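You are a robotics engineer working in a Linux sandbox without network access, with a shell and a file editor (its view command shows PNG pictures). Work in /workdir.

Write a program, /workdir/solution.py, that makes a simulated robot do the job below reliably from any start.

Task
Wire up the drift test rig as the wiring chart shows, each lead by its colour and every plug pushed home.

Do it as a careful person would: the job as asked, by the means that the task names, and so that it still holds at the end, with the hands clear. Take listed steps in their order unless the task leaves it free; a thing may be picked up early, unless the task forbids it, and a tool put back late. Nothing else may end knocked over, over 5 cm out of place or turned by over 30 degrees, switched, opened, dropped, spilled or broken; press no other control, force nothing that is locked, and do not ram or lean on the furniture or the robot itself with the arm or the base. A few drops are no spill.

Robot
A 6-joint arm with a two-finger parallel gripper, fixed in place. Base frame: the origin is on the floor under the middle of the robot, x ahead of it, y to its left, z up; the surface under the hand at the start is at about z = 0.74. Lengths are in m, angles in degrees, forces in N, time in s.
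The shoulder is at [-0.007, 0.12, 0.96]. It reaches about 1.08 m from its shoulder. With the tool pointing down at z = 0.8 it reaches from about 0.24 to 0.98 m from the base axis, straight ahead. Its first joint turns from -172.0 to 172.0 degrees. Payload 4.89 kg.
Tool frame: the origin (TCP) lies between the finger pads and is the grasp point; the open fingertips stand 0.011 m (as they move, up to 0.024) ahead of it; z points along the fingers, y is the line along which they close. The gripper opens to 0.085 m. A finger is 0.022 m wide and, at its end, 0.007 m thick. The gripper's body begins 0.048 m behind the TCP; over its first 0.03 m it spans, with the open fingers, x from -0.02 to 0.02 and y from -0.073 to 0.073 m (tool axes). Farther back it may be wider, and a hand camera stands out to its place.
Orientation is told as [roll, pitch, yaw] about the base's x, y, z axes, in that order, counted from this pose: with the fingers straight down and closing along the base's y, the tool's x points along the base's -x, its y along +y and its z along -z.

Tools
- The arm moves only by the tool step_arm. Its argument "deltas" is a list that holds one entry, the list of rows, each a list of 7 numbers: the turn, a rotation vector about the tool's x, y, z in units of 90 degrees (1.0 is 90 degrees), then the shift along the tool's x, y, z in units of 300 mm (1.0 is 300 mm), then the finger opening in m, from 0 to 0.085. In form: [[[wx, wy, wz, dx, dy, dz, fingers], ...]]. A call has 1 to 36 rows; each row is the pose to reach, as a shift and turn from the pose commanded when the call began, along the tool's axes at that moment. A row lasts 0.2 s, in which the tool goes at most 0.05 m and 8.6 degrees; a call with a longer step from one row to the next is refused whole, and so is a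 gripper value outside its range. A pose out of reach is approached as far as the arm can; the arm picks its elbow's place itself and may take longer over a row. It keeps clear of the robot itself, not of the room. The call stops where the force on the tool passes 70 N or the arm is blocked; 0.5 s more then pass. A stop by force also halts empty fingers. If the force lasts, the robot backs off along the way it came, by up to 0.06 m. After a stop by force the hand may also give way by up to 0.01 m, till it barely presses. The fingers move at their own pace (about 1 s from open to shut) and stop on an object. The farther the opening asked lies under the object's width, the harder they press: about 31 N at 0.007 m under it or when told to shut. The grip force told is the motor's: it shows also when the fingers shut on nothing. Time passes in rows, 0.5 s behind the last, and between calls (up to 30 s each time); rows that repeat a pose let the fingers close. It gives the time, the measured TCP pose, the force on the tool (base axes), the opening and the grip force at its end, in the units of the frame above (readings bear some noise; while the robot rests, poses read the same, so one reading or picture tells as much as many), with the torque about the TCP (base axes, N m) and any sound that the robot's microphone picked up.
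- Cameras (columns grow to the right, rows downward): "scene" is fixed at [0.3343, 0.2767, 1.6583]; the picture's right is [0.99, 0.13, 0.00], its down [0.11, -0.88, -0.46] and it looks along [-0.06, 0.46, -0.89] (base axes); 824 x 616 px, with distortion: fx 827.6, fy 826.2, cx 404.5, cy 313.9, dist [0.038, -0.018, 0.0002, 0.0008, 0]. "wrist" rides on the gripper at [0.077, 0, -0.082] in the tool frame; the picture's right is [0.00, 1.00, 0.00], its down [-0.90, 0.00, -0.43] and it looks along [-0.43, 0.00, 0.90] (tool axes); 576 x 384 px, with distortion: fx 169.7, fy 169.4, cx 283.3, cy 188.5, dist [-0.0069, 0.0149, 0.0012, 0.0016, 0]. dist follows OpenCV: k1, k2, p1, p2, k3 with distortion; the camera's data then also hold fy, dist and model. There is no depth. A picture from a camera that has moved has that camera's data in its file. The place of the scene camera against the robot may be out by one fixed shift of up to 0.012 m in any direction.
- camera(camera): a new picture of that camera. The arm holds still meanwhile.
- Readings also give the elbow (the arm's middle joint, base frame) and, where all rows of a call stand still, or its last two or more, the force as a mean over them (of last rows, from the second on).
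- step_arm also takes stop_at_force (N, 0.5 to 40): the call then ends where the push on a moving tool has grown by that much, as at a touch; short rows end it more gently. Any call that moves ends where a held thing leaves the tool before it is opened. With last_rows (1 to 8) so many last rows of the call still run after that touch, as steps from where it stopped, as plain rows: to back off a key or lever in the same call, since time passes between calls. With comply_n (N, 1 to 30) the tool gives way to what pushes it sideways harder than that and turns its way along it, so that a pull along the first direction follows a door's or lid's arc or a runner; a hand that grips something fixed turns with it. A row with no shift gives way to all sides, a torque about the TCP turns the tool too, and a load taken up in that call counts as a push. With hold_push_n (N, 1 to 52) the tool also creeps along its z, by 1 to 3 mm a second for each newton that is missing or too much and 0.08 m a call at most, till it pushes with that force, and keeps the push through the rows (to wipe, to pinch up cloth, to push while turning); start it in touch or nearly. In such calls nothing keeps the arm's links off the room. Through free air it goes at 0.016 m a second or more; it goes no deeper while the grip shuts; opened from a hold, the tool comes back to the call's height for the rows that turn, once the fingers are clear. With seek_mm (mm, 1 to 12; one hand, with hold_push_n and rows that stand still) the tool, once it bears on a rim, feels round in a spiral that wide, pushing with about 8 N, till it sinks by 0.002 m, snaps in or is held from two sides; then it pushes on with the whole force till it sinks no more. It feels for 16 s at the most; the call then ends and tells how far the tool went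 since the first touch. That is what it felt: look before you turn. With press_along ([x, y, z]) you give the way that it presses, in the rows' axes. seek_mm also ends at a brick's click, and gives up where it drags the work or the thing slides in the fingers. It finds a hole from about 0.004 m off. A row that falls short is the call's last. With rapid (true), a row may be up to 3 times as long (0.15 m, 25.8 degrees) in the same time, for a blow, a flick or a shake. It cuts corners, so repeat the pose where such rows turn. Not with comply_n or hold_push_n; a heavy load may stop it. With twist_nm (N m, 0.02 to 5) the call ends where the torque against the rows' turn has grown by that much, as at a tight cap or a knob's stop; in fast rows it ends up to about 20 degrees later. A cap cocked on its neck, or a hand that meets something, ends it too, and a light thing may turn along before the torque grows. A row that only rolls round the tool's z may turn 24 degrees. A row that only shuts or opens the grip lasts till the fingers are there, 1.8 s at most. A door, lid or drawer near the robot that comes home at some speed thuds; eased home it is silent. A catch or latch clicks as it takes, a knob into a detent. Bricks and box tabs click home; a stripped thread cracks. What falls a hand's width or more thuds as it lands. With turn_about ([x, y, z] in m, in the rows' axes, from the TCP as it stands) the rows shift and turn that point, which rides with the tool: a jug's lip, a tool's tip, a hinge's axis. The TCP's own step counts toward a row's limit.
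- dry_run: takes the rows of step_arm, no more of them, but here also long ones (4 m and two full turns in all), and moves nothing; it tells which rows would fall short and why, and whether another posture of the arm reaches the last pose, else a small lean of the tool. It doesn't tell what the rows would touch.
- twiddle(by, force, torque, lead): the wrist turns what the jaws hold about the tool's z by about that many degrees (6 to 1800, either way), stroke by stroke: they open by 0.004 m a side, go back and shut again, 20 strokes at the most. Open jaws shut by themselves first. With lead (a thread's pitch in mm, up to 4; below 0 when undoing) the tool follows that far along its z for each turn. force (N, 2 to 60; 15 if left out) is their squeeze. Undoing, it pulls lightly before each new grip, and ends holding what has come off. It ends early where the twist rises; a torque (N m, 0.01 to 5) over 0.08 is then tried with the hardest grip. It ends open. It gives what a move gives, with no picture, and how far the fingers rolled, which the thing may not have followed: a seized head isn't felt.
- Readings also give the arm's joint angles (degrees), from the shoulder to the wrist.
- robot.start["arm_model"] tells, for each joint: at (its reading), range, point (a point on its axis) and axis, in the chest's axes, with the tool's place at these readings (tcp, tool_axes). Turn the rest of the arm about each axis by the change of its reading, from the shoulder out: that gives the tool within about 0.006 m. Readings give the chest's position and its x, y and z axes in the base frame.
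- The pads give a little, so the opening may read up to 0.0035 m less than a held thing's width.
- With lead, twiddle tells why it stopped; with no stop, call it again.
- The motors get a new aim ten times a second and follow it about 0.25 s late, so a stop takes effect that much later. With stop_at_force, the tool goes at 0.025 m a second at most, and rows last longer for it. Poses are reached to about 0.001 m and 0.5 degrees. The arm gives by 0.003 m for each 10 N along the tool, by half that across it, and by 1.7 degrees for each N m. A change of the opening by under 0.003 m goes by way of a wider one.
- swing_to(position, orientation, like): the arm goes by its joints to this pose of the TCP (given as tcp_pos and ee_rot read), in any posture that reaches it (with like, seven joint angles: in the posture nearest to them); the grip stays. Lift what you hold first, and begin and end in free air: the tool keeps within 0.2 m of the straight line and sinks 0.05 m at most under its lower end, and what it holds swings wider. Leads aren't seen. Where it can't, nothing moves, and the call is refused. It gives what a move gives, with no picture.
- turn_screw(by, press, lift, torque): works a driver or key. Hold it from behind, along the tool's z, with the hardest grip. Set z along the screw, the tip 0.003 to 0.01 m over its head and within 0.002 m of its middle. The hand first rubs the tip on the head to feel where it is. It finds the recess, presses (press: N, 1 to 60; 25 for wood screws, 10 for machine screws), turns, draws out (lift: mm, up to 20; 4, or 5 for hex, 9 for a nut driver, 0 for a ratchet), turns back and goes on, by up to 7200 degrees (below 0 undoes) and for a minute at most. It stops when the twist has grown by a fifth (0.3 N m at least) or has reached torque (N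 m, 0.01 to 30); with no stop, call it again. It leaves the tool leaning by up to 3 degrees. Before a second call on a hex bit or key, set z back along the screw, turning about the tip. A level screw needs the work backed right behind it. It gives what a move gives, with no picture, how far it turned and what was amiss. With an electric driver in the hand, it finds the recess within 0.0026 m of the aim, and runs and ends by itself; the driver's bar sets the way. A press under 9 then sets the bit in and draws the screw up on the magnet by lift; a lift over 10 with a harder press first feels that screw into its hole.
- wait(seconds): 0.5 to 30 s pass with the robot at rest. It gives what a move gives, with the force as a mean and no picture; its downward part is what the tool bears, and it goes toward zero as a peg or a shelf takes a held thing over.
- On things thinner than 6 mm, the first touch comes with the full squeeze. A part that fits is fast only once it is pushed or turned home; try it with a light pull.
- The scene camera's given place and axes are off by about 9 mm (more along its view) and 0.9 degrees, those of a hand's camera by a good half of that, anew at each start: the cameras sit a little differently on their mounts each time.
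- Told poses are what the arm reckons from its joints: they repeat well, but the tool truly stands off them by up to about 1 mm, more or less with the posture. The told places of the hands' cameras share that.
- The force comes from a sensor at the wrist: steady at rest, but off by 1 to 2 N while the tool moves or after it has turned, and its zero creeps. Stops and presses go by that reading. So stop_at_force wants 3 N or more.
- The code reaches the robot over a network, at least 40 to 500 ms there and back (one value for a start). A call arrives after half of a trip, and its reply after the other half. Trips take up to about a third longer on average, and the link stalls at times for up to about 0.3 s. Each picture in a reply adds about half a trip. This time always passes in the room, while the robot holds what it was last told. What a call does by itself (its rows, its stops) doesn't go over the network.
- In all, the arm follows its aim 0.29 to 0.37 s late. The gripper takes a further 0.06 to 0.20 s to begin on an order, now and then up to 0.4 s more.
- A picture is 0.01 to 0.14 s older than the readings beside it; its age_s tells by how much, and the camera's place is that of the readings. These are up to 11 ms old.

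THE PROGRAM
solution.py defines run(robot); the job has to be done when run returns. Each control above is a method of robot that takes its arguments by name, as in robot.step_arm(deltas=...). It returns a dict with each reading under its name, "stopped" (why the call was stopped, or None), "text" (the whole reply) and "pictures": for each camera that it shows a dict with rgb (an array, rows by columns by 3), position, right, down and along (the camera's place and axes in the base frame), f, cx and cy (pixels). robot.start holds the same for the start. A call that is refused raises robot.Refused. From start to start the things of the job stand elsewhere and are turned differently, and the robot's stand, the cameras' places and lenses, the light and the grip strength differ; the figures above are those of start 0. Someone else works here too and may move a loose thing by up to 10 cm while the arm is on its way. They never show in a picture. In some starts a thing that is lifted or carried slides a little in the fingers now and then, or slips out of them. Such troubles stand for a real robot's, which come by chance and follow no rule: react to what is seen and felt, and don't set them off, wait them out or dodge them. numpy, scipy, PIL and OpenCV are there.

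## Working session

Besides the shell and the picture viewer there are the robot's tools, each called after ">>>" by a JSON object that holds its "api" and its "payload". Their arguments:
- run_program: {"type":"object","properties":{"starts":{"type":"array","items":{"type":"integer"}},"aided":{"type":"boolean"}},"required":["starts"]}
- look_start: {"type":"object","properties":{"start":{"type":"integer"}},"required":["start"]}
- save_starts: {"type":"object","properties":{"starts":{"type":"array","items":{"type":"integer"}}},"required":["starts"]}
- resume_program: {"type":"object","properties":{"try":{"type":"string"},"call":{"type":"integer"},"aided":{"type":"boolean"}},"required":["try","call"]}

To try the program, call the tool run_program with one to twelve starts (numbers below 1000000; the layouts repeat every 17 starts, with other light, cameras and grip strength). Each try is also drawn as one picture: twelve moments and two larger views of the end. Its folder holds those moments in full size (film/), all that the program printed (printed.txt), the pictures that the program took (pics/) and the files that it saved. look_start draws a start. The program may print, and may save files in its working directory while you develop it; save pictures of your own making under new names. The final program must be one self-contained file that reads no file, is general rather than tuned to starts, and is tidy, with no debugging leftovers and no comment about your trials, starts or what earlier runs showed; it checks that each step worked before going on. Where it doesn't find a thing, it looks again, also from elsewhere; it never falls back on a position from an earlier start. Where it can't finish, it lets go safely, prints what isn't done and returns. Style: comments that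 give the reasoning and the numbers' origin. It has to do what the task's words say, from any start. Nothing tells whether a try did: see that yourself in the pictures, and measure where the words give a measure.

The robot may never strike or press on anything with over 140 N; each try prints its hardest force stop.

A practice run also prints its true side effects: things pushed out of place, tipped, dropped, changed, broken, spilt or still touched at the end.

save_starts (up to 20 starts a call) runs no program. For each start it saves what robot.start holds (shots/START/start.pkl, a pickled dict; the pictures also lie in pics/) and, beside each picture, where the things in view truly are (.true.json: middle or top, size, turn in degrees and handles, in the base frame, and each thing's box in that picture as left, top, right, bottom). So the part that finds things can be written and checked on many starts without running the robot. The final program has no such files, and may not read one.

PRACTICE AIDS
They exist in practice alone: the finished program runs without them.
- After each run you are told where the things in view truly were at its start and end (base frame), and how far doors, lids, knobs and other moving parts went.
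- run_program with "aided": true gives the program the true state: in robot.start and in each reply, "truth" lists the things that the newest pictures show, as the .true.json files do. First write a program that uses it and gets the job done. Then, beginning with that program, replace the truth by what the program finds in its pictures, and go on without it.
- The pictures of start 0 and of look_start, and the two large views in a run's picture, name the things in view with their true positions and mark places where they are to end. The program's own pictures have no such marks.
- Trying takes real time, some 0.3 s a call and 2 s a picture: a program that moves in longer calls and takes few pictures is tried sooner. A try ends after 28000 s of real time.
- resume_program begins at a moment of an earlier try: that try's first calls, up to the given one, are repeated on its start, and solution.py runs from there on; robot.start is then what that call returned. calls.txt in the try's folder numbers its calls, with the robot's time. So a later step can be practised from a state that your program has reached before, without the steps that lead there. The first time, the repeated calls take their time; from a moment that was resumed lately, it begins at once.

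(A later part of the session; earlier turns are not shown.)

```bash
cd /workdir && cat src/f_job.py
```

```text
# ---------------------------------------------------------------------------------------------
# The job

HIGH = 0.21    # at this height the tool clears the leads' arches, and a dangling plug the bench
HOVER = 0.013  # a pin is moved about this high over the devices, in case it has slid down a little
BENCH = (-0.31, -0.5, 0.006), (0.1, 0.18, 0.11)   # the box in which plugs are looked for
SURE = 0.5     # plugs score 0.6 to 0.9, cables and shadows mostly under 0.4
STIFFNESS = 10 / 0.003   # N/m along the tool, from the robot's description
ROUNDS = 32    # eight plugs, and three more goes for each
# Where the pin's tip is felt for, in mm from where it should be: a hole takes it from 2 mm off.
# The pads fix a plug sideways but let it turn between them, so most steps go along x.
PROBES = ((0, 0), (2.7, 0), (-2.7, 0), (5.4, 0), (-5.4, 0),
          (1.3, -2.3), (1.3, 2.3), (-1.3, -2.3), (-1.3, 2.3))

# A held plug: its colour, its pin's tip in the tool frame and its slant.
Held = namedtuple("Held", "colour tip slant")


class Job:
    def __init__(self, robot):
        self.robot = robot
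        self.arm = Arm(robot)
        self.open_hand = hand_points(OPEN)
        self.mount, self.white = np.zeros(6), np.ones(3)
        self.chart = None
        self.wiring = []     # the colour that the chart gives each socket
        self.home = set()    # the sockets whose plugs are home
        self.loose = {colour: [] for colour in COLOURS}   # the other plugs, as last seen
        self.troubles = dict.fromkeys(COLOURS, 0)         # failed goes since a lead's last success
        self.failed = []     # the grips of all failed goes
        self.held = None

    # Moving and looking

    def picture(self, camera):
        return self.robot.camera(camera=camera)["pictures"][camera]

    def sight(self):
        return Sight(self.picture("wrist"), self.mount, self.arm, self.white)

    def check_hold(self):
        """The fingers stand 12 mm apart on a plug's body, and under 8 on its relief or cable."""
        if self.held and self.arm.width < 0.0085:
            colour, self.held = self.held.colour, None
            raise Trouble(f"the {colour} plug has left the fingers")

    def move(self, *way, **options):
        """A move through free air, which has to arrive."""
        stopped = self.arm.go(*way, **options)
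        self.check_hold()
        if stopped:
            raise Trouble(f"the arm did not arrive: {stopped}")

    def is_free(self, place, axes):
        """Whether the open hand has 12 mm of room, also from the leads lying or standing about."""
        points = place + self.open_hand[0] @ axes.T
        return (clearance(self.open_hand, place, axes, self.chart) > 0.012
                and points[:, 2].min() > 0.03 and box_distance(points, ARCHES).min() > 0)

    def high_way(self, place, axes):
        """Up, round and over to above a pose. The wrist turns well inside the bench's edges."""
        def aloft(point):
            return np.array([-0.11, np.clip(point[1], -0.26, -0.02), max(HIGH, point[2])])

        now, axes_now = self.arm.place, self.arm.axes
        twist = self.arm.joints(place, axes)[6]
        return [(np.r_[now[:2], max(now[2], 0.1)], axes_now),
                (aloft(now), self.arm.eased(aloft(now), axes_now, self.arm.last_joint)),
                (aloft(place), self.arm.eased(aloft(place), axes, twist))]

    def travel(self, place, axes):
        """Bring the open hand to a free pose: straight where that is free, else over the top."""
        way = [(place, axes)]
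        turns_round = abs(self.arm.joints(place, axes)[6] - self.arm.last_joint) > 60
        if turns_round or not all(self.is_free(*row) for row in self.arm.rows(way, 0.02, 7.0)):
            way = self.high_way(place, axes) + way
        self.move(*way, grip=OPEN)

    def look_from(self, eyes, lean):
        """Sights from these places of the camera, beginning at the nearer end of the list."""
        axes = attitude(0, 0, lean)
        places = [np.array(eye) - axes @ CAMERA_AT for eye in eyes]
        if np.linalg.norm(places[-1] - self.arm.place) < np.linalg.norm(places[0] - self.arm.place):
            places.reverse()
        sights = []
        for place in places:
            self.travel(place, axes)
            sights.append(self.sight())
        return sights

    def look_at_bench(self, aside=0.0):
        return self.look_from([(-0.17, aside - 0.3, 0.24), (-0.12, aside - 0.2, 0.27),
                               (-0.18, aside - 0.12, 0.24), (-0.15, aside - 0.02, 0.24)], 5)

    def look_at_sockets(self, sockets):
        left, right = SOCKETS[min(sockets), 1] + 0.05, SOCKETS[max(sockets), 1] - 0.06
        return self.look_from([(-0.185, left, 0.12), (-0.165, (left + right) / 2, 0.17),
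                               (-0.185, right, 0.12)], -30)

    # Getting to know the place

    def spot_rig(self):
        """Rough poses of the rig: from the first pictures, then from places round about."""
        for picture in self.robot.start["pictures"].values():
            yield match_rig(View(picture))
        ahead = np.degrees(np.arctan2(*self.robot.start["tcp_pos"][1::-1]))
        for aside in (15, -20, 45):
            self.arm.origin, self.arm.frame = BENCH_Z * Z, turn(Z, ahead + aside)
            self.move((np.array([0.55, 0.0, 0.33]), attitude(0, 0, -15)), grip=OPEN)
            for camera in ("wrist", "scene"):
                yield match_rig(View(self.picture(camera)))

    def find_rig(self):
        """Set the arm's frame to the rig's, and find the wrist camera's mount and colour cast."""
        def picture_from(eye, yaw, lean):
            axes = attitude(yaw, 0, lean)
            self.move((eye - axes @ CAMERA_AT, axes), grip=OPEN)
            return self.picture("wrist")

        for score, origin, yaw in self.spot_rig():
            if score < 0.5:
                continue
            self.arm.origin, self.arm.frame = origin, turn(Z, yaw)
            pictures = [picture_from((-0.14, -0.155, 0.31), 0, 0)]
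            score, origin, yaw = match_rig(View(pictures[0]))
            if score < 0.6:
                continue
            self.arm.origin, self.arm.frame = origin, turn(Z, yaw)
            # Views with the wrist turned both ways tell a shift of the camera from one of the rig.
            pictures += [picture_from(*pose) for pose in (
                ((-0.15, -0.25, 0.15), 0, -30), ((-0.15, -0.06, 0.15), 0, -30),
                ((-0.05, -0.155, 0.24), 80, 0), ((-0.04, -0.2, 0.19), 150, 40))]
            origin, yaw, mount, agreeing = fit_rig(pictures, origin, yaw)
            if sum(agreeing) >= 24 and min(agreeing) >= 3:
                break
        else:
            raise Trouble("the rig and its sockets can't be made out")
        self.arm.origin, self.arm.frame, self.mount = origin, turn(Z, yaw), mount
        view = View(pictures[0], mount, origin, self.arm.frame)
        logger = grid((-0.012, 0.008), np.arange(-0.2, -0.08, 0.005), [TOP]).reshape(-1, 3)
        white = np.nanmedian(view.sample(view.rgb, logger), axis=0) / RIG_PAINT[1][4]
        self.white = white / white.mean()
        DEBUG(self, origin, yaw, agreeing)

    def read_wiring(self):
        """Read the chart. A reading counts if it gives each lead just two terminals."""
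        axes = attitude(160, 0, 60)
        for eye in ((-0.07, -0.04, 0.3), (-0.05, -0.1, 0.31), (-0.12, 0.0, 0.33)):
            self.move((eye - axes @ CAMERA_AT, axes))
            origin, yaw, colours = read_chart(self.sight(), self.white)
            if all(colours.count(colour) == 2 for colour in COLOURS):
                self.chart, self.wiring = (origin, yaw), colours
                for colour in COLOURS:
                    ends = " and ".join(SOCKET_NAMES[socket] for socket in self.sockets(colour))
                    print(f"chart: {colour} joins {ends}")
                return
        raise Trouble("the chart can't be read")

    # Telling how the leads stand

    def sockets(self, colour):
        return [socket for socket, wanted in enumerate(self.wiring) if wanted == colour]

    def empty(self, colour):
        return [socket for socket in self.sockets(colour) if socket not in self.home]

    def is_begun(self, colour):
        return len(self.empty(colour)) == 1

    def socket_of(self, plug):
        """The socket of its colour that a plug stands in, or None."""
        for socket in self.sockets(plug.colour):
            off = plug.middle - SOCKETS[socket]
            if (np.hypot(off[0], off[1]) < 0.006 and plug.axes[2, 2] < -0.85
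                    and off[2] < HALF_LENGTH + PIN[plug.colour] - 0.002):
                return socket
        return None

    def confirm(self, sights, sockets):
        """Keep only those plugs as home whose bodies are seen down on the device."""
        for socket in self.home.intersection(sockets):
            gap = seating_gap(sights, self.wiring[socket], socket)
            DEBUG("gap", socket, gap)
            # Rounded edges and blur make a seated plug seem to stand up to 3 mm high.
            if gap is None or gap > 0.0035:
                self.home.discard(socket)
                print(f"the {self.wiring[socket]} plug is not seen home in {SOCKET_NAMES[socket]}")

    def is_done(self):
        """Whether all plugs have gone home and a last look still shows them there."""
        for sockets in (range(0, 4), range(4, 8)):
            if len(self.home) == len(SOCKETS):
                self.confirm(self.look_at_sockets(sockets), sockets)
        return len(self.home) == len(SOCKETS)

    def loose_plugs(self, sights, colour, low, high):
        """Those of a lead's plugs within a box that aren't home."""
        seated = SOCKETS[sorted(self.home)] + HALF_LENGTH * Z
        plugs = [plug for plug in find_plugs(sights, colour, low, high)
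                 if np.all(np.linalg.norm(seated - plug.middle, axis=1) > 0.011)]
        DEBUG("plugs", plugs)
        return [plug for plug in plugs[:len(self.empty(colour))] if plug.score > SURE]

    def lying_about(self):
        return [plug for colour in filter(self.empty, COLOURS) for plug in self.loose[colour]]

    def grips_on(self, sights, plugs, most_twist=360):
        grips = []
        for plug in plugs:
            pins = [pin_points(other) for other in self.lying_about()
                    if np.linalg.norm(other.middle - plug.middle) > 0.011]
            clutter = np.concatenate([clutter_near(sights, plug)] + pins)
            grips.append(plan_grip(self.arm, plug, clutter, self.chart, self.failed, most_twist))
        DEBUG("grips", grips)
        return [grip for grip in grips if grip]

    def best_grip(self, sights, colours):
        """The grip to go on with among those leads, or None."""
        found = {colour: self.loose_plugs(sights, colour, *BENCH) for colour in colours}
        self.loose.update(found)
        ranked = []
        for colour, plugs in found.items():
            standing = [plug for plug in plugs if self.socket_of(plug) is not None]
            for grip in self.grips_on(sights, standing or plugs):
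                # A lead on the rig is in the others' way; one under another would drag that along.
                # A pin that lies across the black cable doesn't show, so black waits a little too.
                on_rig = ramp(outskirts(grip.plug)[:, 0].max(), -0.05, -0.02)
                ranked.append((grip.cost - 22 * on_rig + 40 * buried(sights, grip.plug, plugs)
                               + 4 * (colour == "black") + 4 * self.troubles[colour]
                               + 8 * ramp(grip.plug.score, SURE + 0.1, SURE), grip))
        DEBUG("ranked", [(grip.plug.colour, round(float(rank), 1)) for rank, grip in ranked])
        return min(ranked, key=lambda pair: pair[0])[1] if ranked else None

    def next_grip(self):
        """A begun lead is finished first. What isn't found from one side is sought from others."""
        for colour in COLOURS:
            if self.is_begun(colour) and self.troubles[colour] % 2 == 0:
                sights = self.look_at_sockets(self.sockets(colour))
                self.confirm(sights, self.sockets(colour))
                if grip := self.best_grip(sights, [colour]):
                    return grip
        for look, where in ((self.look_at_bench, 0.0), (self.look_at_sockets, range(0, 4)),
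                            (self.look_at_sockets, range(4, 8)), (self.look_at_bench, -0.07)):
            if grip := self.best_grip(look(where), filter(self.empty, COLOURS)):
                return grip
        return None

    # Picking up and putting down

    def look_closely(self, grip):
        """Find the plug anew from three places near it, with the hand turned as it will grip."""
        twist = self.arm.joints(grip.place, grip.axes)[6]
        across = unit(grip.axes[:, 1] * (1, 1, 0))
        sights = []
        for aside in (0.08, -0.08, 0.0):
            # Back along the fingers, and so that they don't hide the plug from the camera.
            place = grip.place + grip.axes @ (-0.02, 0.0, -0.05) + aside * across
            for _ in range(40):
                axes = self.arm.eased(place, grip.axes, twist)
                if self.is_free(place, axes):
                    break
                place = place + 0.005 * unit(np.array([-0.25, -0.155, HIGH]) - place)
            self.travel(place, axes)
            sights.append(self.sight())
        colour, middle = grip.plug.colour, grip.plug.middle
        plugs = self.loose_plugs(sights, colour, middle - 0.012, middle + 0.013)
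        plugs.sort(key=lambda plug: np.linalg.norm(plug.middle - middle))
        grips = self.grips_on(sights, plugs[:1], most_twist=60)
        if not grips:
            raise Trouble(f"from near by, no {colour} plug can be gripped where one was seen")
        return grips[0]

    def pick(self, grip):
        plug, ahead = grip.plug, grip.axes[:, 2]
        self.arm.fingers(grip.opening)
        self.move((grip.place - 0.025 * ahead, grip.axes), step=0.02)
        self.arm.go((grip.place, grip.axes), step=0.004, stop_at_force=5)
        if (grip.place - self.arm.place) @ ahead > 0.0025:
            raise Trouble(f"the fingers met something beside the {plug.colour} plug")
        if self.arm.reading["stopped"]:
            self.arm.shift(-0.001 * ahead)
        self.arm.fingers(0.0)
        if abs(self.arm.width - 2 * HALF_WIDTH) > 0.002:
            raise Trouble(f"the fingers shut to {self.arm.width} m, not on a plug's flats")
        # The pads centre the plug and turn it into the plane between them. Touching down shows
        # that it then sticks out a good mm farther than it was seen to.
        pin = unit(plug.axes[:, 2] @ self.arm.axes * (1, 0, 1))
        middle = (plug.middle - self.arm.place) @ self.arm.axes * (1, 0, 1) + 0.0007 * (pin + Z)
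        self.held = Held(plug.colour, middle + (HALF_LENGTH + PIN[plug.colour]) * pin,
                         np.degrees(np.arctan2(pin[0], pin[2])))
        self.arm.sounds = ""
        DEBUG("held", self.held)

    def let_go(self):
        """Open just enough to spare the neighbours, and draw back along the fingers."""
        self.held = None
        self.arm.fingers(AJAR)
        self.arm.shift(-0.06 * self.arm.axes[:, 2], step=0.015)
        self.arm.grip = OPEN   # they open fully with the next move

    def tip(self):
        return self.arm.place + self.arm.axes @ self.held.tip

    def pin_down(self, tip):
        """The pose that has the held pin's tip at a point, pointing down as far as it can."""
        axes = attitude(0, 0, -min(self.held.slant, MOST_LEAN + 2))
        return np.array(tip) - axes @ self.held.tip, axes

    def lift_to_front(self):
        """Bring a plug that is near the rig to before the devices, clear of their tops."""
        x, y, z = self.tip()
        self.move((self.arm.place + 0.008 * Z, self.arm.axes),
                  self.pin_down((min(x, -0.04), y, max(z, TOP) + 0.012)), step=0.015, turn_step=5)

    def free_lane(self):
        """The y at which a lead can lie farthest from the others that are still loose."""
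        lanes = np.arange(-0.26, 0.03, 0.02)
        taken = [y for plug in self.lying_about() if plug.colour != self.held.colour
                 for y in outskirts(plug)[:, 1]]
        return max(lanes, key=lambda lane: abs(np.r_[taken, -0.36, WALL] - lane).min())

    def put_down(self):
        """Leave the held plug as such plugs lie or stand by themselves, to be picked up anew."""
        colour = self.held.colour
        if self.tip()[0] > -0.03 or self.is_begun(colour):
            self.lift_to_front()
        if self.is_begun(colour):
            place, axes = self.pin_down((-0.04, SOCKETS[self.sockets(colour), 1].mean(), 0.002))
            while clearance(hand_points(AJAR), place, axes, self.chart) < 0.002:
                place = place + 0.001 * (Z - X)
            self.move((np.r_[place[:2], self.arm.place[2]], axes), step=0.015)
        else:
            axes = attitude(160, 0, min(90 - self.held.slant, MOST_LEAN))
            place = (-0.06, self.free_lane(), HALF_WIDTH + 0.002) - axes @ self.held.tip
            self.move(*self.high_way(place, axes))
            self.move((place + 0.04 * Z, axes), step=0.015)
        self.arm.go((place, axes), step=0.004, stop_at_force=4)
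        self.let_go()

    # Plugging in

    def carry(self, socket):
        """Bring the pin over the socket from the front, so that the lead stays before the rig."""
        over = SOCKETS[socket] + HOVER * Z
        if self.is_begun(self.held.colour):
            self.lift_to_front()
            self.move(self.pin_down(over - 0.04 * X), self.pin_down(over), step=0.015)
        else:
            # The other plug hangs 58 mm lower: it has to clear the leads on the bench, yet be
            # below the devices' tops when it gets to them.
            before = self.pin_down(SOCKETS[socket] + (-0.065, 0, 0.034))
            self.move(*self.high_way(*before))
            self.move(before, step=0.025)
            self.move(self.pin_down(SOCKETS[socket] + (-0.035, 0, 0.022)), self.pin_down(over),
                      step=0.012)

    def check_colour(self):
        """Look between the pads: a shaded plug may have been taken for the black one."""
        sight = self.sight()
        body = self.tip() + np.outer(PIN[self.held.colour] + np.arange(0.004, 0.02, 0.002), Z)
        votes = {colour: np.nanmean(likeness(sight.sample(sight.rgb, body) / self.white, colour))
                 for colour in COLOURS}
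        DEBUG("colour", votes)
        votes["black"] = min(votes["black"], 0.2)   # in the fingers' shade all colours are dark
        if max(votes, key=votes.get) != self.held.colour:
            raise Trouble(f"what the fingers hold doesn't look {self.held.colour}")

    def press(self, by, force):
        """Go down slowly, until the push has grown by that force at the most."""
        self.arm.shift(-by * Z, step=0.0012, stop_at_force=force, rest=1)
        DEBUG("press", self.tip() - (0, 0, TOP), self.arm.force)
        self.check_hold()

    def has_snapped(self):
        """A socket's spring is heard to take the pin 2 mm before it is home."""
        return "snap" in self.arm.sounds

    def depth(self):
        return TOP - self.tip()[2]

    def unload(self):
        for _ in range(4):
            if self.arm.force[2] > 2.5:
                self.arm.shift((self.arm.force[2] / STIFFNESS + 0.0005) * Z, rest=1)

    def is_caught(self):
        """Whether the pin is in a hole: only then is it held from both sides when unloaded."""
        self.unload()
        pushes = []
        for by in (0.002, -0.004, 0.002):
            self.arm.shift(by * Y, step=0.002, rest=2)
            pushes.append(self.arm.force)
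        DEBUG("caught", pushes)
        # What is left of the load could give as much again by friction.
        return pushes[1][1] - pushes[0][1] > 3.0 + max(pushes[0][2] + pushes[1][2], 0)

    def push_home(self):
        """Push until the plug bears twice the 9 N that it slides at."""
        for _ in range(4):
            to_go = max(PIN[self.held.colour] - self.depth(), 0)
            self.press(to_go + (25 - self.arm.force[2]) / STIFFNESS, 30)
            if self.arm.force[2] > 18:
                break

    def withdraw(self):
        self.move((self.arm.place + (max(self.depth(), 0) + 0.008) * Z, self.arm.axes), step=0.002)

    def seat(self, socket):
        """Push a pin that has sunk in until it has snapped and is home, or else draw it out."""
        self.push_home()
        for _ in range(2):
            if self.has_snapped() or not self.is_caught():
                break
            # A plug held askew by 5 degrees jams half way. Let loose, it stands straight.
            self.arm.fingers(NARROW)
            self.arm.go(self.pin_down(np.r_[SOCKETS[socket, :2], self.tip()[2]]))
            self.arm.fingers(0.0)
            self.push_home()
        if not self.has_snapped():
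            self.withdraw()
            raise Trouble(f"the {self.held.colour} plug does not snap into {SOCKET_NAMES[socket]}")

    def find_hole(self, socket):
        """Feel round where the hole should be, until the pin has sunk in."""
        gripped, slid = self.held, 0.0
        for x, y in PROBES:
            # A tip that is off along x has mostly swung there, by about 1.5 degrees for each mm.
            off = (x / 1000, y / 1000, -slid) @ self.arm.axes
            self.held = gripped._replace(tip=gripped.tip + off, slant=gripped.slant - 1.5 * x)
            self.move(self.pin_down(SOCKETS[socket] + HOVER * Z), step=0.005)
            self.arm.go(self.pin_down(SOCKETS[socket] + 0.003 * Z), step=0.003, stop_at_force=5,
                        rest=1)
            DEBUG("hover", self.tip() - SOCKETS[socket], self.arm.force)
            # The arm gives, so of 15 mm the tip goes some 11 into a hole, but only 3 to the top.
            before = self.depth()
            self.press(0.015, 14)
            if self.has_snapped() or self.depth() - before > 0.007:
                return
            self.unload()
            slid += max(-self.depth(), 0)
            self.withdraw()
        raise Trouble(f"the {gripped.colour} plug does not find the hole of {SOCKET_NAMES[socket]}")

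    def first_socket(self, grip):
        """The socket from which the lead's U opens toward its other one: tool y will point left."""
        toward = sum((plug.middle - grip.plug.middle) @ grip.axes[:, 1]
                     for plug in self.loose[grip.plug.colour])
        return self.empty(grip.plug.colour)[-1 if toward > 0 else 0]

    def plug_in(self, grip):
        colour, socket = grip.plug.colour, self.socket_of(grip.plug)
        self.pick(grip)
        if socket is not None:
            # It stood in its socket already; if it was past the snap, the depth has to tell.
            self.push_home()
            if self.depth() < PIN[colour] - 0.002:
                self.seat(socket)
        elif grip.slant > MOST_LEAN:
            self.put_down()
            return
        else:
            socket = self.first_socket(grip)
            self.carry(socket)
            self.check_colour()
            self.find_hole(socket)
            self.seat(socket)
        print(f"the {colour} plug is home in {SOCKET_NAMES[socket]}")
        self.home.add(socket)
        self.troubles[colour] = 0
        self.unload()
        self.let_go()

    # The whole

    def free_hand(self):
        if self.held:
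            self.put_down()
        elif self.arm.grip < OPEN:
            self.let_go()

    def work(self):
        self.find_rig()
        self.read_wiring()
        for _ in range(ROUNDS):
            grip = None
            try:
                self.free_hand()
                if self.is_done():
                    return
                grip = self.next_grip()
                if grip is None:
                    print("no loose plug can be seen and gripped from any side")
                    return
                self.plug_in(self.look_closely(grip))
            except Trouble as trouble:
                print(f"trying again: {trouble}")
                if grip:
                    self.troubles[grip.plug.colour] += 1
                    self.failed.append(grip)

    def stand_clear(self):
        """Leave nothing in the fingers, and the hand well above the leads."""
        try:
            self.free_hand()
        finally:
            if self.held:
                self.let_go()
        if self.chart:
            self.travel(np.array([-0.14, -0.2, HIGH]), attitude(0, 0, -20))


def run(robot):
    job = Job(robot)
    for step in (job.work, job.stand_clear):
        try:
            step()
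        except (Trouble, robot.Refused) as trouble:
            print(f"can't go on: {trouble}")
    missing = [name for socket, name in enumerate(SOCKET_NAMES) if socket not in job.home]
    print(f"not done: no plug is home in {', '.join(missing)}" if missing
          else "done: all eight plugs are home, as the chart shows")
```

```bash
cd /workdir && cat src/e_plan.py
```

```text
# ---------------------------------------------------------------------------------------------
# Choosing a grip

# slant is the angle from the tool's z to the pin, toward the camera.
Grip = namedtuple("Grip", "plug place axes opening slant cost")

# Beyond this lean the camera (plugging in) or the wrist (picking up) comes too near the bench.
MOST_LEAN = 56
WALL = 0.19   # y of the wall left of the bench; the rig is screwed down, so this doesn't change
ARCHES = np.array([[(-0.035, -0.33, 0.0), (0.035, 0.02, 0.15)]])   # where plugged-in leads stand


def hand_points(opening):
    """Points on the hand's boxes, and how much room each needs beyond what the pads need."""
    boxes = hand_boxes(opening)
    points = [grid(*np.linspace(low, high, 4).T).reshape(-1, 3) for low, high in boxes]
    room = [0.0] * 4 + [0.002] * 2 + [0.005] * (len(boxes) - 6)
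    return np.concatenate(points), np.repeat(room, 64)


def clearance(hand, place, axes, chart):
    """The hand's least spare room against bench, rig, wall and chart (origin, yaw)."""
    points = place + hand[0] @ axes.T
    ahead, aside, up = ((points - chart[0]) @ turn(Z, chart[1])).T
    lean = np.radians(CHART_LEAN)
    to_chart = np.max([up * np.sin(lean) - ahead * np.cos(lean), abs(aside) - CHART_HALF_WIDTH,
                       up - CHART_HEIGHT], axis=0)
    # Wall and chart are known less well, and the stick and the trigger must not be touched.
    shunned = np.min([to_chart, WALL - points[:, 1],
                      box_distance(points, BLACK_PARTS[::2]).min(1)], axis=0)
    return (np.minimum(rig_clearance(points), shunned - 0.008) - hand[1]).min()


def clutter_near(sights, plug):
    """Points, 2.5 mm apart, on the leads round a plug, without the plug and its cable's start."""
    ticks = np.arange(-0.06, 0.06, 0.0025)
    points = grid(plug.middle[0] + ticks, plug.middle[1] + ticks,
                  np.arange(0.002, plug.middle[2] + 0.06, 0.0025)).reshape(-1, 3)
    points = np.concatenate([carve(sights, colour, points, 0.65 if colour == "black" else 0.5)
                             for colour in COLOURS])
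    local = (points - plug.middle) @ plug.axes
    behind = np.maximum(-local[:, 2] - HALF_LENGTH - RELIEF, 0)
    own = (np.hypot(local[:, 0], local[:, 1]) < 0.0095 + 0.3 * behind) & (local[:, 2] < 0.025)
    # Carving leaves a roof over the plug: what all sights show within its outline is its own.
    size = np.array([HALF_WIDTH, HALF_WIDTH, HALF_LENGTH]) + 0.001
    body = plug.middle + corners([-size - RELIEF * Z, size]) @ plug.axes.T
    own |= np.all([sight.sample(np.float32(sight.covered([body])), points) != 0
                   for sight in sights], axis=0)
    return points[~own & (rig_clearance(points) > 0.0015)]


def pin_points(plug):
    """Points on a plug's bare pin, which has no colour to carve, as dense as those on a cable."""
    along = np.arange(HALF_LENGTH, HALF_LENGTH + PIN[plug.colour], 0.001)
    return plug.middle + np.outer(along, plug.axes[:, 2])


def settled(plug):
    """A plug that lies on the bench lies flat on one face, which is surer than its fit."""
    pin = plug.axes[:, 2].copy()
    if plug.middle[2] > HALF_WIDTH + 0.003 or abs(pin[2]) > 0.15:
        return plug
    if abs(pin[2]) < 0.05:
        pin = unit(pin * (1, 1, 0))
    side = unit(np.cross(Z, pin))
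    height = HALF_WIDTH + HALF_LENGTH * abs(pin[2])
    return plug._replace(middle=np.r_[plug.middle[:2], height],
                         axes=np.column_stack([np.cross(side, pin), side, pin]))


def grip_choices():
    """Ways to pinch a plug as (cost, roll, slant, skew, depth, opening), the best first.

    roll is round the pin, from a face; shutting fingers square a plug that is rolled or skewed.
    depth is how far the pads' corner reaches past the plug's axis; the bench allows 4.5 mm.
    A slant over MOST_LEAN can't plug in and only serves to lay the plug down better.
    """
    choices = []
    for roll, slant, skew, depth, opening in itertools.product(
            range(0, 360, 15), (25, 32, 40, 48, 55, 75, 90, 105), (0, -5, 5, -10, 10),
            (0.0065, 0.0045, 0.0025), (AJAR, NARROW)):
        cost = ((wrap(4 * roll) / 100) ** 2 + abs(slant - 40) / 20 + 8 * (slant > MOST_LEAN)
                + (skew / 5) ** 2 + ((0.0065 - depth) / 0.003) ** 2 + (opening == NARROW))
        choices.append((cost, roll, slant, skew, depth, opening))
    return sorted(choices)


GRIP_CHOICES = grip_choices()


def plan_grip(arm, plug, clutter, chart, failed, most_twist):
    """The cheapest grip that keeps the hand clear, within that turn of the wrist, or None."""
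    plug = settled(plug)
    hands = {opening: hand_points(opening) for opening in (AJAR, NARROW)}
    best = None
    for cost, roll, slant, skew, depth, opening in GRIP_CHOICES:
        if best and cost >= best.cost:
            break
        side = plug.axes @ turn(Z, roll) @ turn(X, skew)
        axes = side @ turn(Y, -slant)
        if -axes[2, 2] < np.cos(np.radians(MOST_LEAN)):
            continue
        # The pads' other corner stays 3 mm behind the plug's face, which has to meet the device.
        behind = 0.003 + 0.022 * np.sin(np.radians(slant))
        place = plug.middle + side @ (-depth, 0, HALF_LENGTH - behind) - axes @ PAD_CORNER
        if (clearance(hands[opening], place, axes, chart) < 0.001 or not arm.reaches(place, axes)
                or abs(arm.joints(place, axes)[6] - arm.last_joint) > most_twist):
            continue
        # After a failure, the same plug is taken from another side, or its fellow instead.
        cost += 5 * sum(np.linalg.norm(grip.plug.middle - plug.middle) < 0.008
                        and angle_between(grip.axes, axes) < 45 for grip in failed)
        # The hand's bulk should keep out of where the plugged-in leads stand.
        bulk = place + hands[opening][0][6 * 64:] @ axes.T
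        cost += 4 * ramp(box_distance(bulk, ARCHES).min(), 0.0, -0.025)
        boxes = hand_boxes(opening)
        boxes[0, 0, 1] = boxes[1, 1, 1] = 0.0   # with the space that the pads sweep
        near = ramp(box_distance((clutter - place) @ axes, boxes), 0.003, 0.0)
        # 10 mm of cable is about 10 points. What the pads would pinch or land on counts most.
        cost += 1.2 * np.sqrt(near[:, :2].max(1).sum() + 0.2 * near[:, 2:].max(1).sum())
        if best is None or cost < best.cost:
            best = Grip(plug, place, axes, opening, slant, cost)
    return best


def buried(sights, plug, plugs):
    """The share of a lead that has to come out from under others when that plug is lifted.

    Where another lies across it, its colour falls into two patches, one at each of its plugs.
    """
    shares = []
    for sight, other in itertools.product(sights, plugs):
        _, patches = cv2.connectedComponents(np.uint8(sight.maps[plug.colour] > 0.2))
        near, far = sight.sample(np.float32(patches), np.array([plug.middle, other.middle]))
        if np.linalg.norm(other.middle - plug.middle) > 0.01 and near * far > 0:
            if near == far:
                return 0.0
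            sizes = np.bincount(patches.ravel())[[round(near), round(far)]]
            shares.append(sizes[1] / sizes.sum())
    return np.median(shares) if shares else 0.3


def outskirts(plug):
    """A plug's middle, and about where its cable runs: straight back for 0.1 m to the bend."""
    return plug.middle - np.outer((0.0, 0.05, 0.1), plug.axes[:, 2])
```

```bash
cd /workdir && cat src/c_rig.py src/d_plug.py
```

```text
# ---------------------------------------------------------------------------------------------
# Pictures

class View:
    """A picture with its camera, in the frame (origin, frame).

    mount is the camera's error on its mount: a shift and a rotation vector in its own axes.
    """

    def __init__(self, picture, mount=np.zeros(6), origin=np.zeros(3), frame=np.eye(3)):
        told = np.column_stack([picture["right"], picture["down"], picture["along"]])
        self.picture = picture
        self.rgb = np.asarray(picture["rgb"], np.float32)
        self.eye = (picture["position"] + told @ mount[:3] - origin) @ frame
        self.axes = frame.T @ told @ Rotation.from_rotvec(mount[3:]).as_matrix()

    def project(self, points):
        """Column and row of points, by OpenCV's lens model; what lies behind lands outside."""
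        lens = self.picture
        k1, k2, p1, p2, k3 = (float(k) for k in lens.get("dist", np.zeros(5)))
        seen = (points - self.eye.astype(points.dtype)) @ self.axes.astype(points.dtype)
        depth = np.maximum(seen[..., 2], 1e-4)
        a, b = seen[..., 0] / depth, seen[..., 1] / depth
        # The polynomial holds only as far as the picture's corners.
        r2 = np.minimum(a * a + b * b, 1.2 * (lens["cx"] ** 2 + lens["cy"] ** 2) / lens["f"] ** 2)
        gain = 1 + r2 * (k1 + r2 * (k2 + r2 * k3)) + np.clip(2 * (p1 * b + p2 * a), -0.1, 0.1)
        return np.stack([lens["f"] * (a * gain + p2 * r2) + lens["cx"],
                         lens.get("fy", lens["f"]) * (b * gain + p1 * r2) + lens["cy"]], axis=-1)

    def sample(self, image, points):
        """The image's values where the points are seen; NaN outside the picture."""
        pixels = self.project(points).reshape(-1, 2).astype(np.float32)
        count = len(pixels)
        # remap takes no map with a side over 32767, so the list is folded into rows.
        folded = np.pad(pixels, ((0, 256 - count % 256), (0, 0))).reshape(-1, 256, 2)
        values = cv2.remap(image, folded, None, cv2.INTER_LINEAR, borderValue=(np.nan,) * 3)
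        values = values.reshape(-1, *image.shape[2:])[:count]
        return values.reshape(points.shape[:-1] + image.shape[2:])

    def ray(self, pixel):
        lens = self.picture
        matrix = np.array([[lens["f"], 0, lens["cx"]], [0, lens.get("fy", lens["f"]), lens["cy"]],
                           [0, 0, 1.0]])
        plain = cv2.undistortPoints(np.array([[pixel]], float), matrix,
                                    np.array(lens.get("dist", np.zeros(5)), float))
        return self.axes @ unit(np.r_[plain[0, 0], 1.0])

    def at_height(self, pixel, z):
        ray = self.ray(pixel)
        return self.eye + ray * (z - self.eye[2]) / min(ray[2], -0.05)


def likeness(rgb, colour):
    """How much white-balanced pixels look like a lead of that colour, from 0 to 1."""
    red, green, blue = np.moveaxis(rgb, -1, 0)
    warmth = (red - blue) / (red + 15)
    # Green's place between blue and red is about 0 for the red lead, 0.5 for the orange jig and
    # for wood, and 0.8 for the yellow lead; shade and grey blur leave it as it is.
    hue = (green - blue) / np.maximum(red - blue, 1)
    if colour == "red":
        return ramp(warmth, 0.1, 0.6) * ramp(hue, 0.38, 0.18)
    if colour == "yellow":
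        return ramp(warmth, 0.15, 0.7) * ramp(hue, 0.58, 0.72) * ramp(hue, 1.25, 0.95)
    if colour == "blue":
        return ramp((blue - red) / (blue + 15), 0.17, 0.6)
    bright = np.maximum(np.maximum(red, green), blue)
    grey = ramp((bright - np.minimum(np.minimum(red, green), blue)) / (bright + 25), 0.42, 0.18)
    return grey * ramp(np.log((bright + 10) / 45), 1.4, 0.0)


def likeness_to_paint(seen, paint):
    """Correlation of rows of seen colours with painted ones; blind to exposure and colour cast."""
    known = np.isfinite(seen)
    mean = np.nansum(seen, -2, keepdims=True) / np.maximum(known.sum(-2, keepdims=True), 1)
    seen, paint = np.where(known, seen - mean, 0.0), paint - paint.mean(0)
    # Hue tells more than brightness, which shadows change, so half of the brightness is taken out.
    seen, paint = (c - 0.5 * c.mean(-1, keepdims=True) for c in (seen, paint))
    spread = np.sqrt((seen ** 2).sum((-2, -1)) * (paint ** 2).sum())
    return (seen * paint).sum((-2, -1)) / (spread + 1e-6)


def green_spots(view):
    """The middles of the largest green patches: the stick jig, and its box on the chart."""
    red, green, blue = cv2.split(np.log(cv2.GaussianBlur(view.rgb, (0, 0), 1.5) + 20))
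    # Most of the room is about grey, so the picture's medians tell the camera's colour cast.
    mask = ((green - red > np.median(green - red) + 0.11)
            & (green - blue > np.median(green - blue) + 0.12))
    _, _, stats, middles = cv2.connectedComponentsWithStats(mask.astype(np.uint8))
    areas = stats[1:, cv2.CC_STAT_AREA]
    return [middles[1 + k] for k in np.argsort(-areas)[:6] if areas[k] > 80]


# ---------------------------------------------------------------------------------------------
# Finding the rig and the chart

def painted(points, rectangles, ground):
    paint = np.full(points.shape, ground)
    for x0, x1, y0, y1, colour in rectangles:
        paint[np.all((points[:, :2] > (x0, y0)) & (points[:, :2] < (x1, y1)), axis=1)] = colour
    return paint


def match_paint(view, points, paint, greens, floor):
    """Lay a painted thing that stands at the height floor over each green patch of a picture.

    greens are points of the thing where such a patch's middle may lie.
    Returns the best (likeness, origin, yaw).
    """
    def best_of(poses):
        laid = np.array([(points - green) @ turn(Z, yaw).T + (x, y, z) for x, y, yaw in poses])
        scores = likeness_to_paint(view.sample(view.rgb, laid), paint)
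        return scores.max(), poses[scores.argmax()]

    found = [(0.0, np.zeros(3), 0.0)]
    moves = grid(*[(-1, 0, 1)] * 3).reshape(-1, 3)
    for spot, green in itertools.product(green_spots(view), greens):
        *middle, z = view.at_height(spot, floor + green[2])
        score, pose = best_of(np.array([(*middle, yaw) for yaw in range(-180, 180, 4)]))
        for size in np.repeat([8, 4, 2, 1, 0.5], 3):
            score, pose = best_of(pose + size * moves * (0.002, 0.002, 0.5))
        origin = np.r_[pose[:2], floor + green[2]] - turn(Z, pose[2]) @ green
        found.append((score, origin, pose[2]))
    return max(found, key=lambda match: match[0])


def match_rig(view):
    points = grid(np.arange(-0.0285, 0.078, 0.005), np.arange(-0.3425, 0.03, 0.005), [TOP])
    points = points.reshape(-1, 3)
    # From a low camera the green patch is mostly the stick jig's front.
    greens = np.array([[0.024, -0.021, 0.04], [0.005, -0.021, 0.035]])
    return match_paint(view, points, painted(points, RIG_PAINT, 110.0), greens, BENCH_Z)


def read_chart(view, white):
    """The chart's origin and yaw, and the colour of each of its terminals (None if unclear)."""
    sheet = turn(Y, CHART_LEAN - 90).T
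    flat = grid(np.arange(0.1455, 0.27, 0.005), np.arange(-0.2025, 0.205, 0.005), [0.0])
    flat = flat.reshape(-1, 3)
    score, origin, yaw = match_paint(view, flat @ sheet, painted(flat, CHART_PAINT, 210.0),
                                     [(0.21, 0.148, 0.0) @ sheet], 0.0)
    within_dot = grid(*[(-0.002, 0, 0.002)] * 2, [0.0]).reshape(-1, 3)
    dots = origin + (CHART_DOTS[:, None] + within_dot) @ sheet @ turn(Z, yaw).T
    seen = view.sample(view.rgb, dots) / white
    votes = np.array([likeness(seen, colour).mean(1) for colour in COLOURS]).T
    return origin, yaw, [COLOURS[vote.argmax()] if score > 0.5 and vote.max() > 0.3 else None
                         for vote in votes]


def find_hole(view, near, within):
    """The pixel of the small dark spot near a point of a level top, or None."""
    ticks = np.arange(-40, 41) * 0.0003
    offsets = grid(ticks, ticks, [0.0])[:, :, 0]
    patch = view.sample(view.rgb, near + offsets).max(-1)
    if not np.isfinite(patch).all() or np.percentile(patch, 12) < 0.55 * np.percentile(patch, 90):
        return None   # out of the picture, or partly behind a finger
    patch = cv2.GaussianBlur(patch, (0, 0), 2)
    # Closing with a disc of 9 mm wipes out a hole and leaves the top's own brightness.
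    top = cv2.morphologyEx(patch, cv2.MORPH_CLOSE,
                           cv2.getStructuringElement(cv2.MORPH_ELLIPSE, (31, 31)))
    dark = (top - patch) / (top + 10)
    spot = cv2.GaussianBlur(dark, (0, 0), 4) * (np.linalg.norm(offsets, axis=-1) < within)
    peak = np.unravel_index(spot.argmax(), spot.shape)
    if spot[peak] < 0.12:
        return None
    weight = ramp(dark / dark[peak], 0.4, 0.7)
    weight *= np.linalg.norm(offsets - offsets[peak], axis=-1) < 0.005
    return view.project(near + np.tensordot(weight, offsets, 2) / weight.sum())


def fit_rig(pictures, origin, yaw):
    """Fit the rig's pose and the wrist camera's error on its mount to the sockets seen.

    The pictures are taken up one by one, so that each is searched with what the earlier ones
    told. Returns origin, yaw, mount and, for each picture, how many sockets agree within a pixel.
    """
    def sockets(guess):
        return guess[:3] + SOCKETS @ turn(Z, guess[3]).T

    def misses(guess):
        return [View(picture, guess[4:]).project(sockets(guess))[which] - pixels
                for picture, which, pixels in sightings]

    def residuals(guess):
        # A pixel is good to about 0.3; the mount is told to about 5 mm and half a degree.
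        told = np.r_[(guess[2] - BENCH_Z) / 0.01, guess[4:7] / 0.005, guess[7:] / 0.01]
        return np.r_[np.concatenate(misses(guess)).ravel() / 0.3, told]

    best = np.r_[origin, yaw, np.zeros(6)]
    rounds = [(pictures[:count + 1], 0.008) for count in range(len(pictures))]
    for some, within in rounds + [(pictures, 0.003)]:
        sightings = []
        for picture in some:
            view = View(picture, best[4:])
            holes = [find_hole(view, socket, within) for socket in sockets(best)]
            which = [k for k, hole in enumerate(holes) if hole is not None]
            sightings.append((picture, which, np.reshape([holes[k] for k in which], (-1, 2))))
        best = least_squares(residuals, best, loss="soft_l1", x_scale="jac").x
    agreeing = [int((np.linalg.norm(miss, axis=1) < 1.0).sum()) for miss in misses(best)]
    return best[:3], best[3], best[4:], agreeing


# ---------------------------------------------------------------------------------------------
# Finding plugs

# A plug's frame: the origin is the middle of its body, z runs along the pin.
Plug = namedtuple("Plug", "colour middle axes score")

# The rig's black parts as boxes (low corner, high corner): stick, display and trigger.
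BLACK_PARTS = np.array([[(0.036, -0.034, TOP), (0.064, -0.006, 0.083)],
                        [(0.034, -0.207, TOP), (0.064, -0.076, TOP)],
                        [(0.034, -0.261, TOP), (0.068, -0.239, 0.070)]])
# With the row of devices and the plate under it.
RIG_SOLIDS = np.r_[BLACK_PARTS, [[(-0.021, -0.334, 0), (0.069, 0.018, TOP)],
                                 [(-0.027, -0.345, 0), (0.075, 0.029, 0.005)]]]


def corners(box):
    return grid(*np.transpose(box)).reshape(-1, 3)


def box_distance(points, boxes):
    """The distance of each point (first index) from each box (second); below 0 inside."""
    beyond = np.maximum(boxes[:, 0] - points[:, None], points[:, None] - boxes[:, 1])
    return np.linalg.norm(np.maximum(beyond, 0), axis=-1) + np.minimum(beyond.max(-1), 0)


def rig_clearance(points):
    """How far each point is from the bench and the rig."""
    return np.minimum(box_distance(points, RIG_SOLIDS).min(1), points[:, 2])


def hand_boxes(opening):
    """The hand as boxes in the tool frame; the first two are the pads."""
    tip = PAD_CORNER[2] - 0.013 * (opening / OPEN) ** 2.5   # the fingers swing back as they open
    inner = opening / 2
    finger = [[(-0.011, inner, tip - 0.038), (0.011, inner + 0.007, tip)],
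              [(-0.008, inner + 0.007, tip - 0.038), (0.008, inner + 0.015, tip - 0.004)],
              [(-0.020, inner - 0.002, -0.048), (0.020, inner + 0.034, tip - 0.036)]]
    boxes = [np.sort(np.multiply(box, (1, side, 1)), axis=0) for box in finger for side in (1, -1)]
    return np.array(boxes + [[(-0.020, -0.068, -0.078), (0.020, 0.068, -0.048)],    # palm
                             [(-0.040, -0.040, -0.170), (0.040, 0.040, -0.078)],    # body
                             [(-0.058, -0.058, -0.300), (0.058, 0.058, -0.170)],    # wrist
                             [(-0.058, -0.017, -0.113), (-0.040, 0.017, -0.074)],   # connector
                             [(0.040, -0.015, -0.113), (0.100, 0.015, -0.074)]])    # camera


class Sight(View):
    """A picture of the wrist camera with a map of each lead's colour; NaN where it can't tell."""

    def __init__(self, picture, mount, arm, white):
        super().__init__(picture, mount, arm.origin, arm.frame)
        # The camera sets its exposure anew for each picture; the bench is scaled to mid grey.
        bench = grid(np.arange(-0.2, -0.03, 0.01), np.arange(-0.33, 0.1, 0.01), [0.0])
        greys = self.sample(self.rgb, bench).mean(-1)
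        greys = greys[greys > 60]
        rgb = self.rgb / np.float32(white * (np.median(greys) / 125 if greys.size > 30 else 1))
        self.maps = {colour: likeness(rgb, colour) for colour in COLOURS}
        self.maps["black"][self.covered(corners(box) for box in BLACK_PARTS)] = np.nan
        hand = self.covered(arm.place + corners(box) @ arm.axes.T
                             for box in hand_boxes(arm.width)[:7])
        for image in self.maps.values():
            image[hand] = np.nan

    def covered(self, solids):
        mask = np.zeros(self.rgb.shape[:2], np.uint8)
        for points in solids:
            if ((points - self.eye) @ self.axes[:, 2]).min() > 0.01:
                cv2.fillConvexPoly(mask, cv2.convexHull(self.project(points).astype(np.int32)), 1)
        return cv2.dilate(mask, np.ones((5, 5), np.uint8)) > 0


def carve(sights, colour, points, least):
    """Those points that have the colour in every sight that shows them, and in two at least."""
    shown = np.zeros(len(points))
    for sight in sights:
        value = sight.sample(sight.maps[colour], points)
        keep = ~(value < least)
        points, shown = points[keep], (shown + np.isfinite(value))[keep]
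    return points[shown >= 2]


def thick_spots(sights, colour, points, count):
    """Places where all sights show a lump as thick as a plug: not a cable, not a wide patch."""
    points = carve(sights, colour, points, 0.35)
    ring = np.radians(np.arange(0, 360, 45))[:, None, None].astype(np.float32)
    total, shown = np.zeros((2, len(points)))
    for sight in sights:
        ray = unit(points - sight.eye.astype(np.float32))
        side = unit(np.cross(ray, sight.axes[:, 1].astype(np.float32)))
        spokes = np.cos(ring) * side + np.sin(ring) * np.cross(ray, side)
        inside = sight.sample(sight.maps[colour], points + 0.004 * spokes)
        outside = sight.sample(sight.maps[colour], points + 0.012 * spokes)
        lump = np.sort(inside, axis=0)[:4].mean(0) - np.fmax(outside[:4], outside[4:]).min(0)
        total += np.nan_to_num(lump)
        shown += np.isfinite(lump)
    score = total / (shown + 1)
    spots = []
    while len(spots) < count and score.max(initial=0) > 0.08:
        spots.append(points[score.argmax()])
        score[np.linalg.norm(points - spots[-1], axis=1) < 0.017] = 0
    return spots


def plug_outline():
    """Points for testing a plug's outline: place, direction, radius and two faces' normals.

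    An edge of the body, rounded by 1 mm, is on the outline where just one of its faces is seen.
    The relief and the first 10 mm of cable are round: they have no faces and are always on it.
    """
    core = np.array([HALF_WIDTH, HALF_WIDTH, HALF_LENGTH]) - 0.001
    rows = []
    for one, other, along, stations in ((X, Y, Z, (-0.008, -0.003, 0.003, 0.008)),
                                        (X, Z, Y, (-0.0038, 0.0038)), (Y, Z, X, (-0.0038, 0.0038))):
        for a, b, station in itertools.product((-1, 1), (-1, 1), stations):
            rows.append((core * (a * one + b * other) + station * along, along, 0.001,
                         a * one, b * other))
    for back, radius in ((0.004, 0.0035), (0.008, 0.003), (0.014, 0.002), (0.02, 0.002)):
        rows += [(-(HALF_LENGTH + back) * Z, a * Z, radius, 0 * Z, 0 * Z) for a in (-1, 1)]
    return [np.array(column, np.float32) for column in zip(*rows)]


OUTLINE = plug_outline()


def outline_scores(sights, colour, middles, axes, gap, swell=0.0):
    """For many poses: along how much of the outline the colour drops from inside to outside.

    It is read gap pixels to either side. swell is how many pixels blur has widened the patch by.
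    """
    place, along, radius, one, other = OUTLINE
    middles, axes = middles.astype(np.float32)[:, None], axes.astype(np.float32)
    pixels = np.float32(np.reshape([-gap, gap], (2, 1, 1)) + np.reshape(swell, (-1, 1)))
    # Black differs from the shaded bench by about a third of what the colours do.
    clear_drop = 0.28 if colour == "black" else 0.7
    total = weights = 1e-9
    for sight in sights:
        to_eye = (sight.eye.astype(np.float32) - middles) @ axes - place
        distance = np.linalg.norm(to_eye, axis=-1)
        normal = np.cross(along, to_eye)
        length = np.linalg.norm(normal, axis=-1) + 1e-9
        normal /= np.where((normal * (one + other)).sum(-1) < 0, -length, length)[..., None]
        offsets = np.maximum(radius + pixels * distance / sight.picture["f"], -abs(one).sum(-1))
        points = middles + (place + offsets[..., None] * normal) @ axes.swapaxes(1, 2)
        inside, outside = sight.sample(sight.maps[colour], points)
        drop = np.tanh((inside - outside) / clear_drop)
        weight = ((to_eye * one).sum(-1) * (to_eye * other).sum(-1) <= 0) * length / distance
        total = total + (weight * np.nan_to_num(drop)).sum(-1)
        # What is hidden counts a little against a pose, or hiding its misfits would pay.
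        weights = weights + (weight * np.where(np.isnan(drop), 0.25, 1.0)).sum(-1)
    return total / weights


def fit_plug(sights, colour, spot, random):
    """The best plug pose near a spot: try all attitudes, then close in by cross-entropy."""
    def close_in(middle, start_axes, spread, gaps):
        mean, cover = np.zeros(7), np.diag(np.repeat(spread, (3, 3, 1))) ** 2
        for gap in gaps:
            tried = random.multivariate_normal(mean, cover, 200)
            turned = start_axes @ Rotation.from_rotvec(tried[:, 3:6]).as_matrix()
            result = outline_scores(sights, colour, middle + tried[:, :3], turned, gap,
                                    np.clip(tried[:, 6], -0.5, 1.0))
            best = tried[np.argsort(-result)[:28]]
            cover = 0.3 * cover + 0.7 * (best - mean).T @ (best - mean) / len(best)
            mean = best.mean(0)
        return Plug(colour, middle + mean[:3],
                    start_axes @ Rotation.from_rotvec(mean[3:6]).as_matrix(), result.max())

    middles = spot + random.normal(0, 0.002, (2500, 3))
    axes = Rotation.random(len(middles), random).as_matrix()
    scores = outline_scores(sights, colour, middles, axes, 2.5)
    # The body alone fits either way round, so three starts at least 40 degrees apart are followed.
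    rough = []
    for _ in range(3):
        k = scores.argmax()
        rough.append(close_in(middles[k], axes[k], (0.002, 0.2, 0.1), (2.5, 2.0, 2.0, 1.5, 1.5)))
        scores[axes[:, :, 2] @ axes[k, :, 2] > 0.77] = -1
    plug = max(rough, key=lambda found: found.score)
    plug = close_in(plug.middle, plug.axes, (0.0008, 0.1, 0.3), [1.5] * 3 + [1.0] * 9)
    return plug._replace(score=plug.score * solidity(sights, plug))


def solidity(sights, plug):
    """The share of the plug's body that has its colour; none if it would lie inside the rig."""
    inner = grid(*[(-0.003, 0.003)] * 2, (-0.008, -0.003, 0.003, 0.008)).reshape(-1, 3)
    inner = plug.middle + inner @ plug.axes.T
    seen = np.array([sight.sample(sight.maps[plug.colour], inner) for sight in sights])
    if np.isfinite(seen).sum() < 1.5 * len(inner) or rig_clearance(inner).min() < -0.001:
        return 0.0
    return np.nanmean(ramp(seen, 0.1, 0.3))


def find_plugs(sights, colour, low, high):
    """Plugs fitted to the five thickest spots of a colour within a box, the surest first."""
    points = grid(*[np.arange(a, b, 0.004, dtype=np.float32) for a, b in zip(low, high)])
    random = np.random.default_rng(0)
    fits = [fit_plug(sights, colour, spot, random)
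            for spot in thick_spots(sights, colour, points.reshape(-1, 3), 5)]
    plugs = []
    for plug in sorted(fits, key=lambda found: -found.score):
        if all(np.linalg.norm(plug.middle - other.middle) > 0.011 for other in plugs):
            plugs.append(plug)
    return plugs


def seating_gap(sights, colour, socket):
    """How far the plug's body stands over the device at a socket, or None if none is there."""
    ticks = (-0.001, 0, 0.001)
    poses = grid(ticks, ticks, np.arange(0, 0.012, 0.0004), range(0, 90, 15), (-0.6, 0.3))
    poses = poses.reshape(-1, 5)
    axes = Rotation.from_euler("z", poses[:, 3:4], degrees=True).as_matrix() @ DOWN
    scores = outline_scores(sights, colour, SOCKETS[socket] + HALF_LENGTH * Z + poses[:, :3],
                            axes, 1.5, poses[:, 4])
    DEBUG("seating", scores.max(), poses[scores.argmax()])
    return poses[scores > scores.max() - 0.03, 2].mean() if scores.max() > 0.33 else None
```

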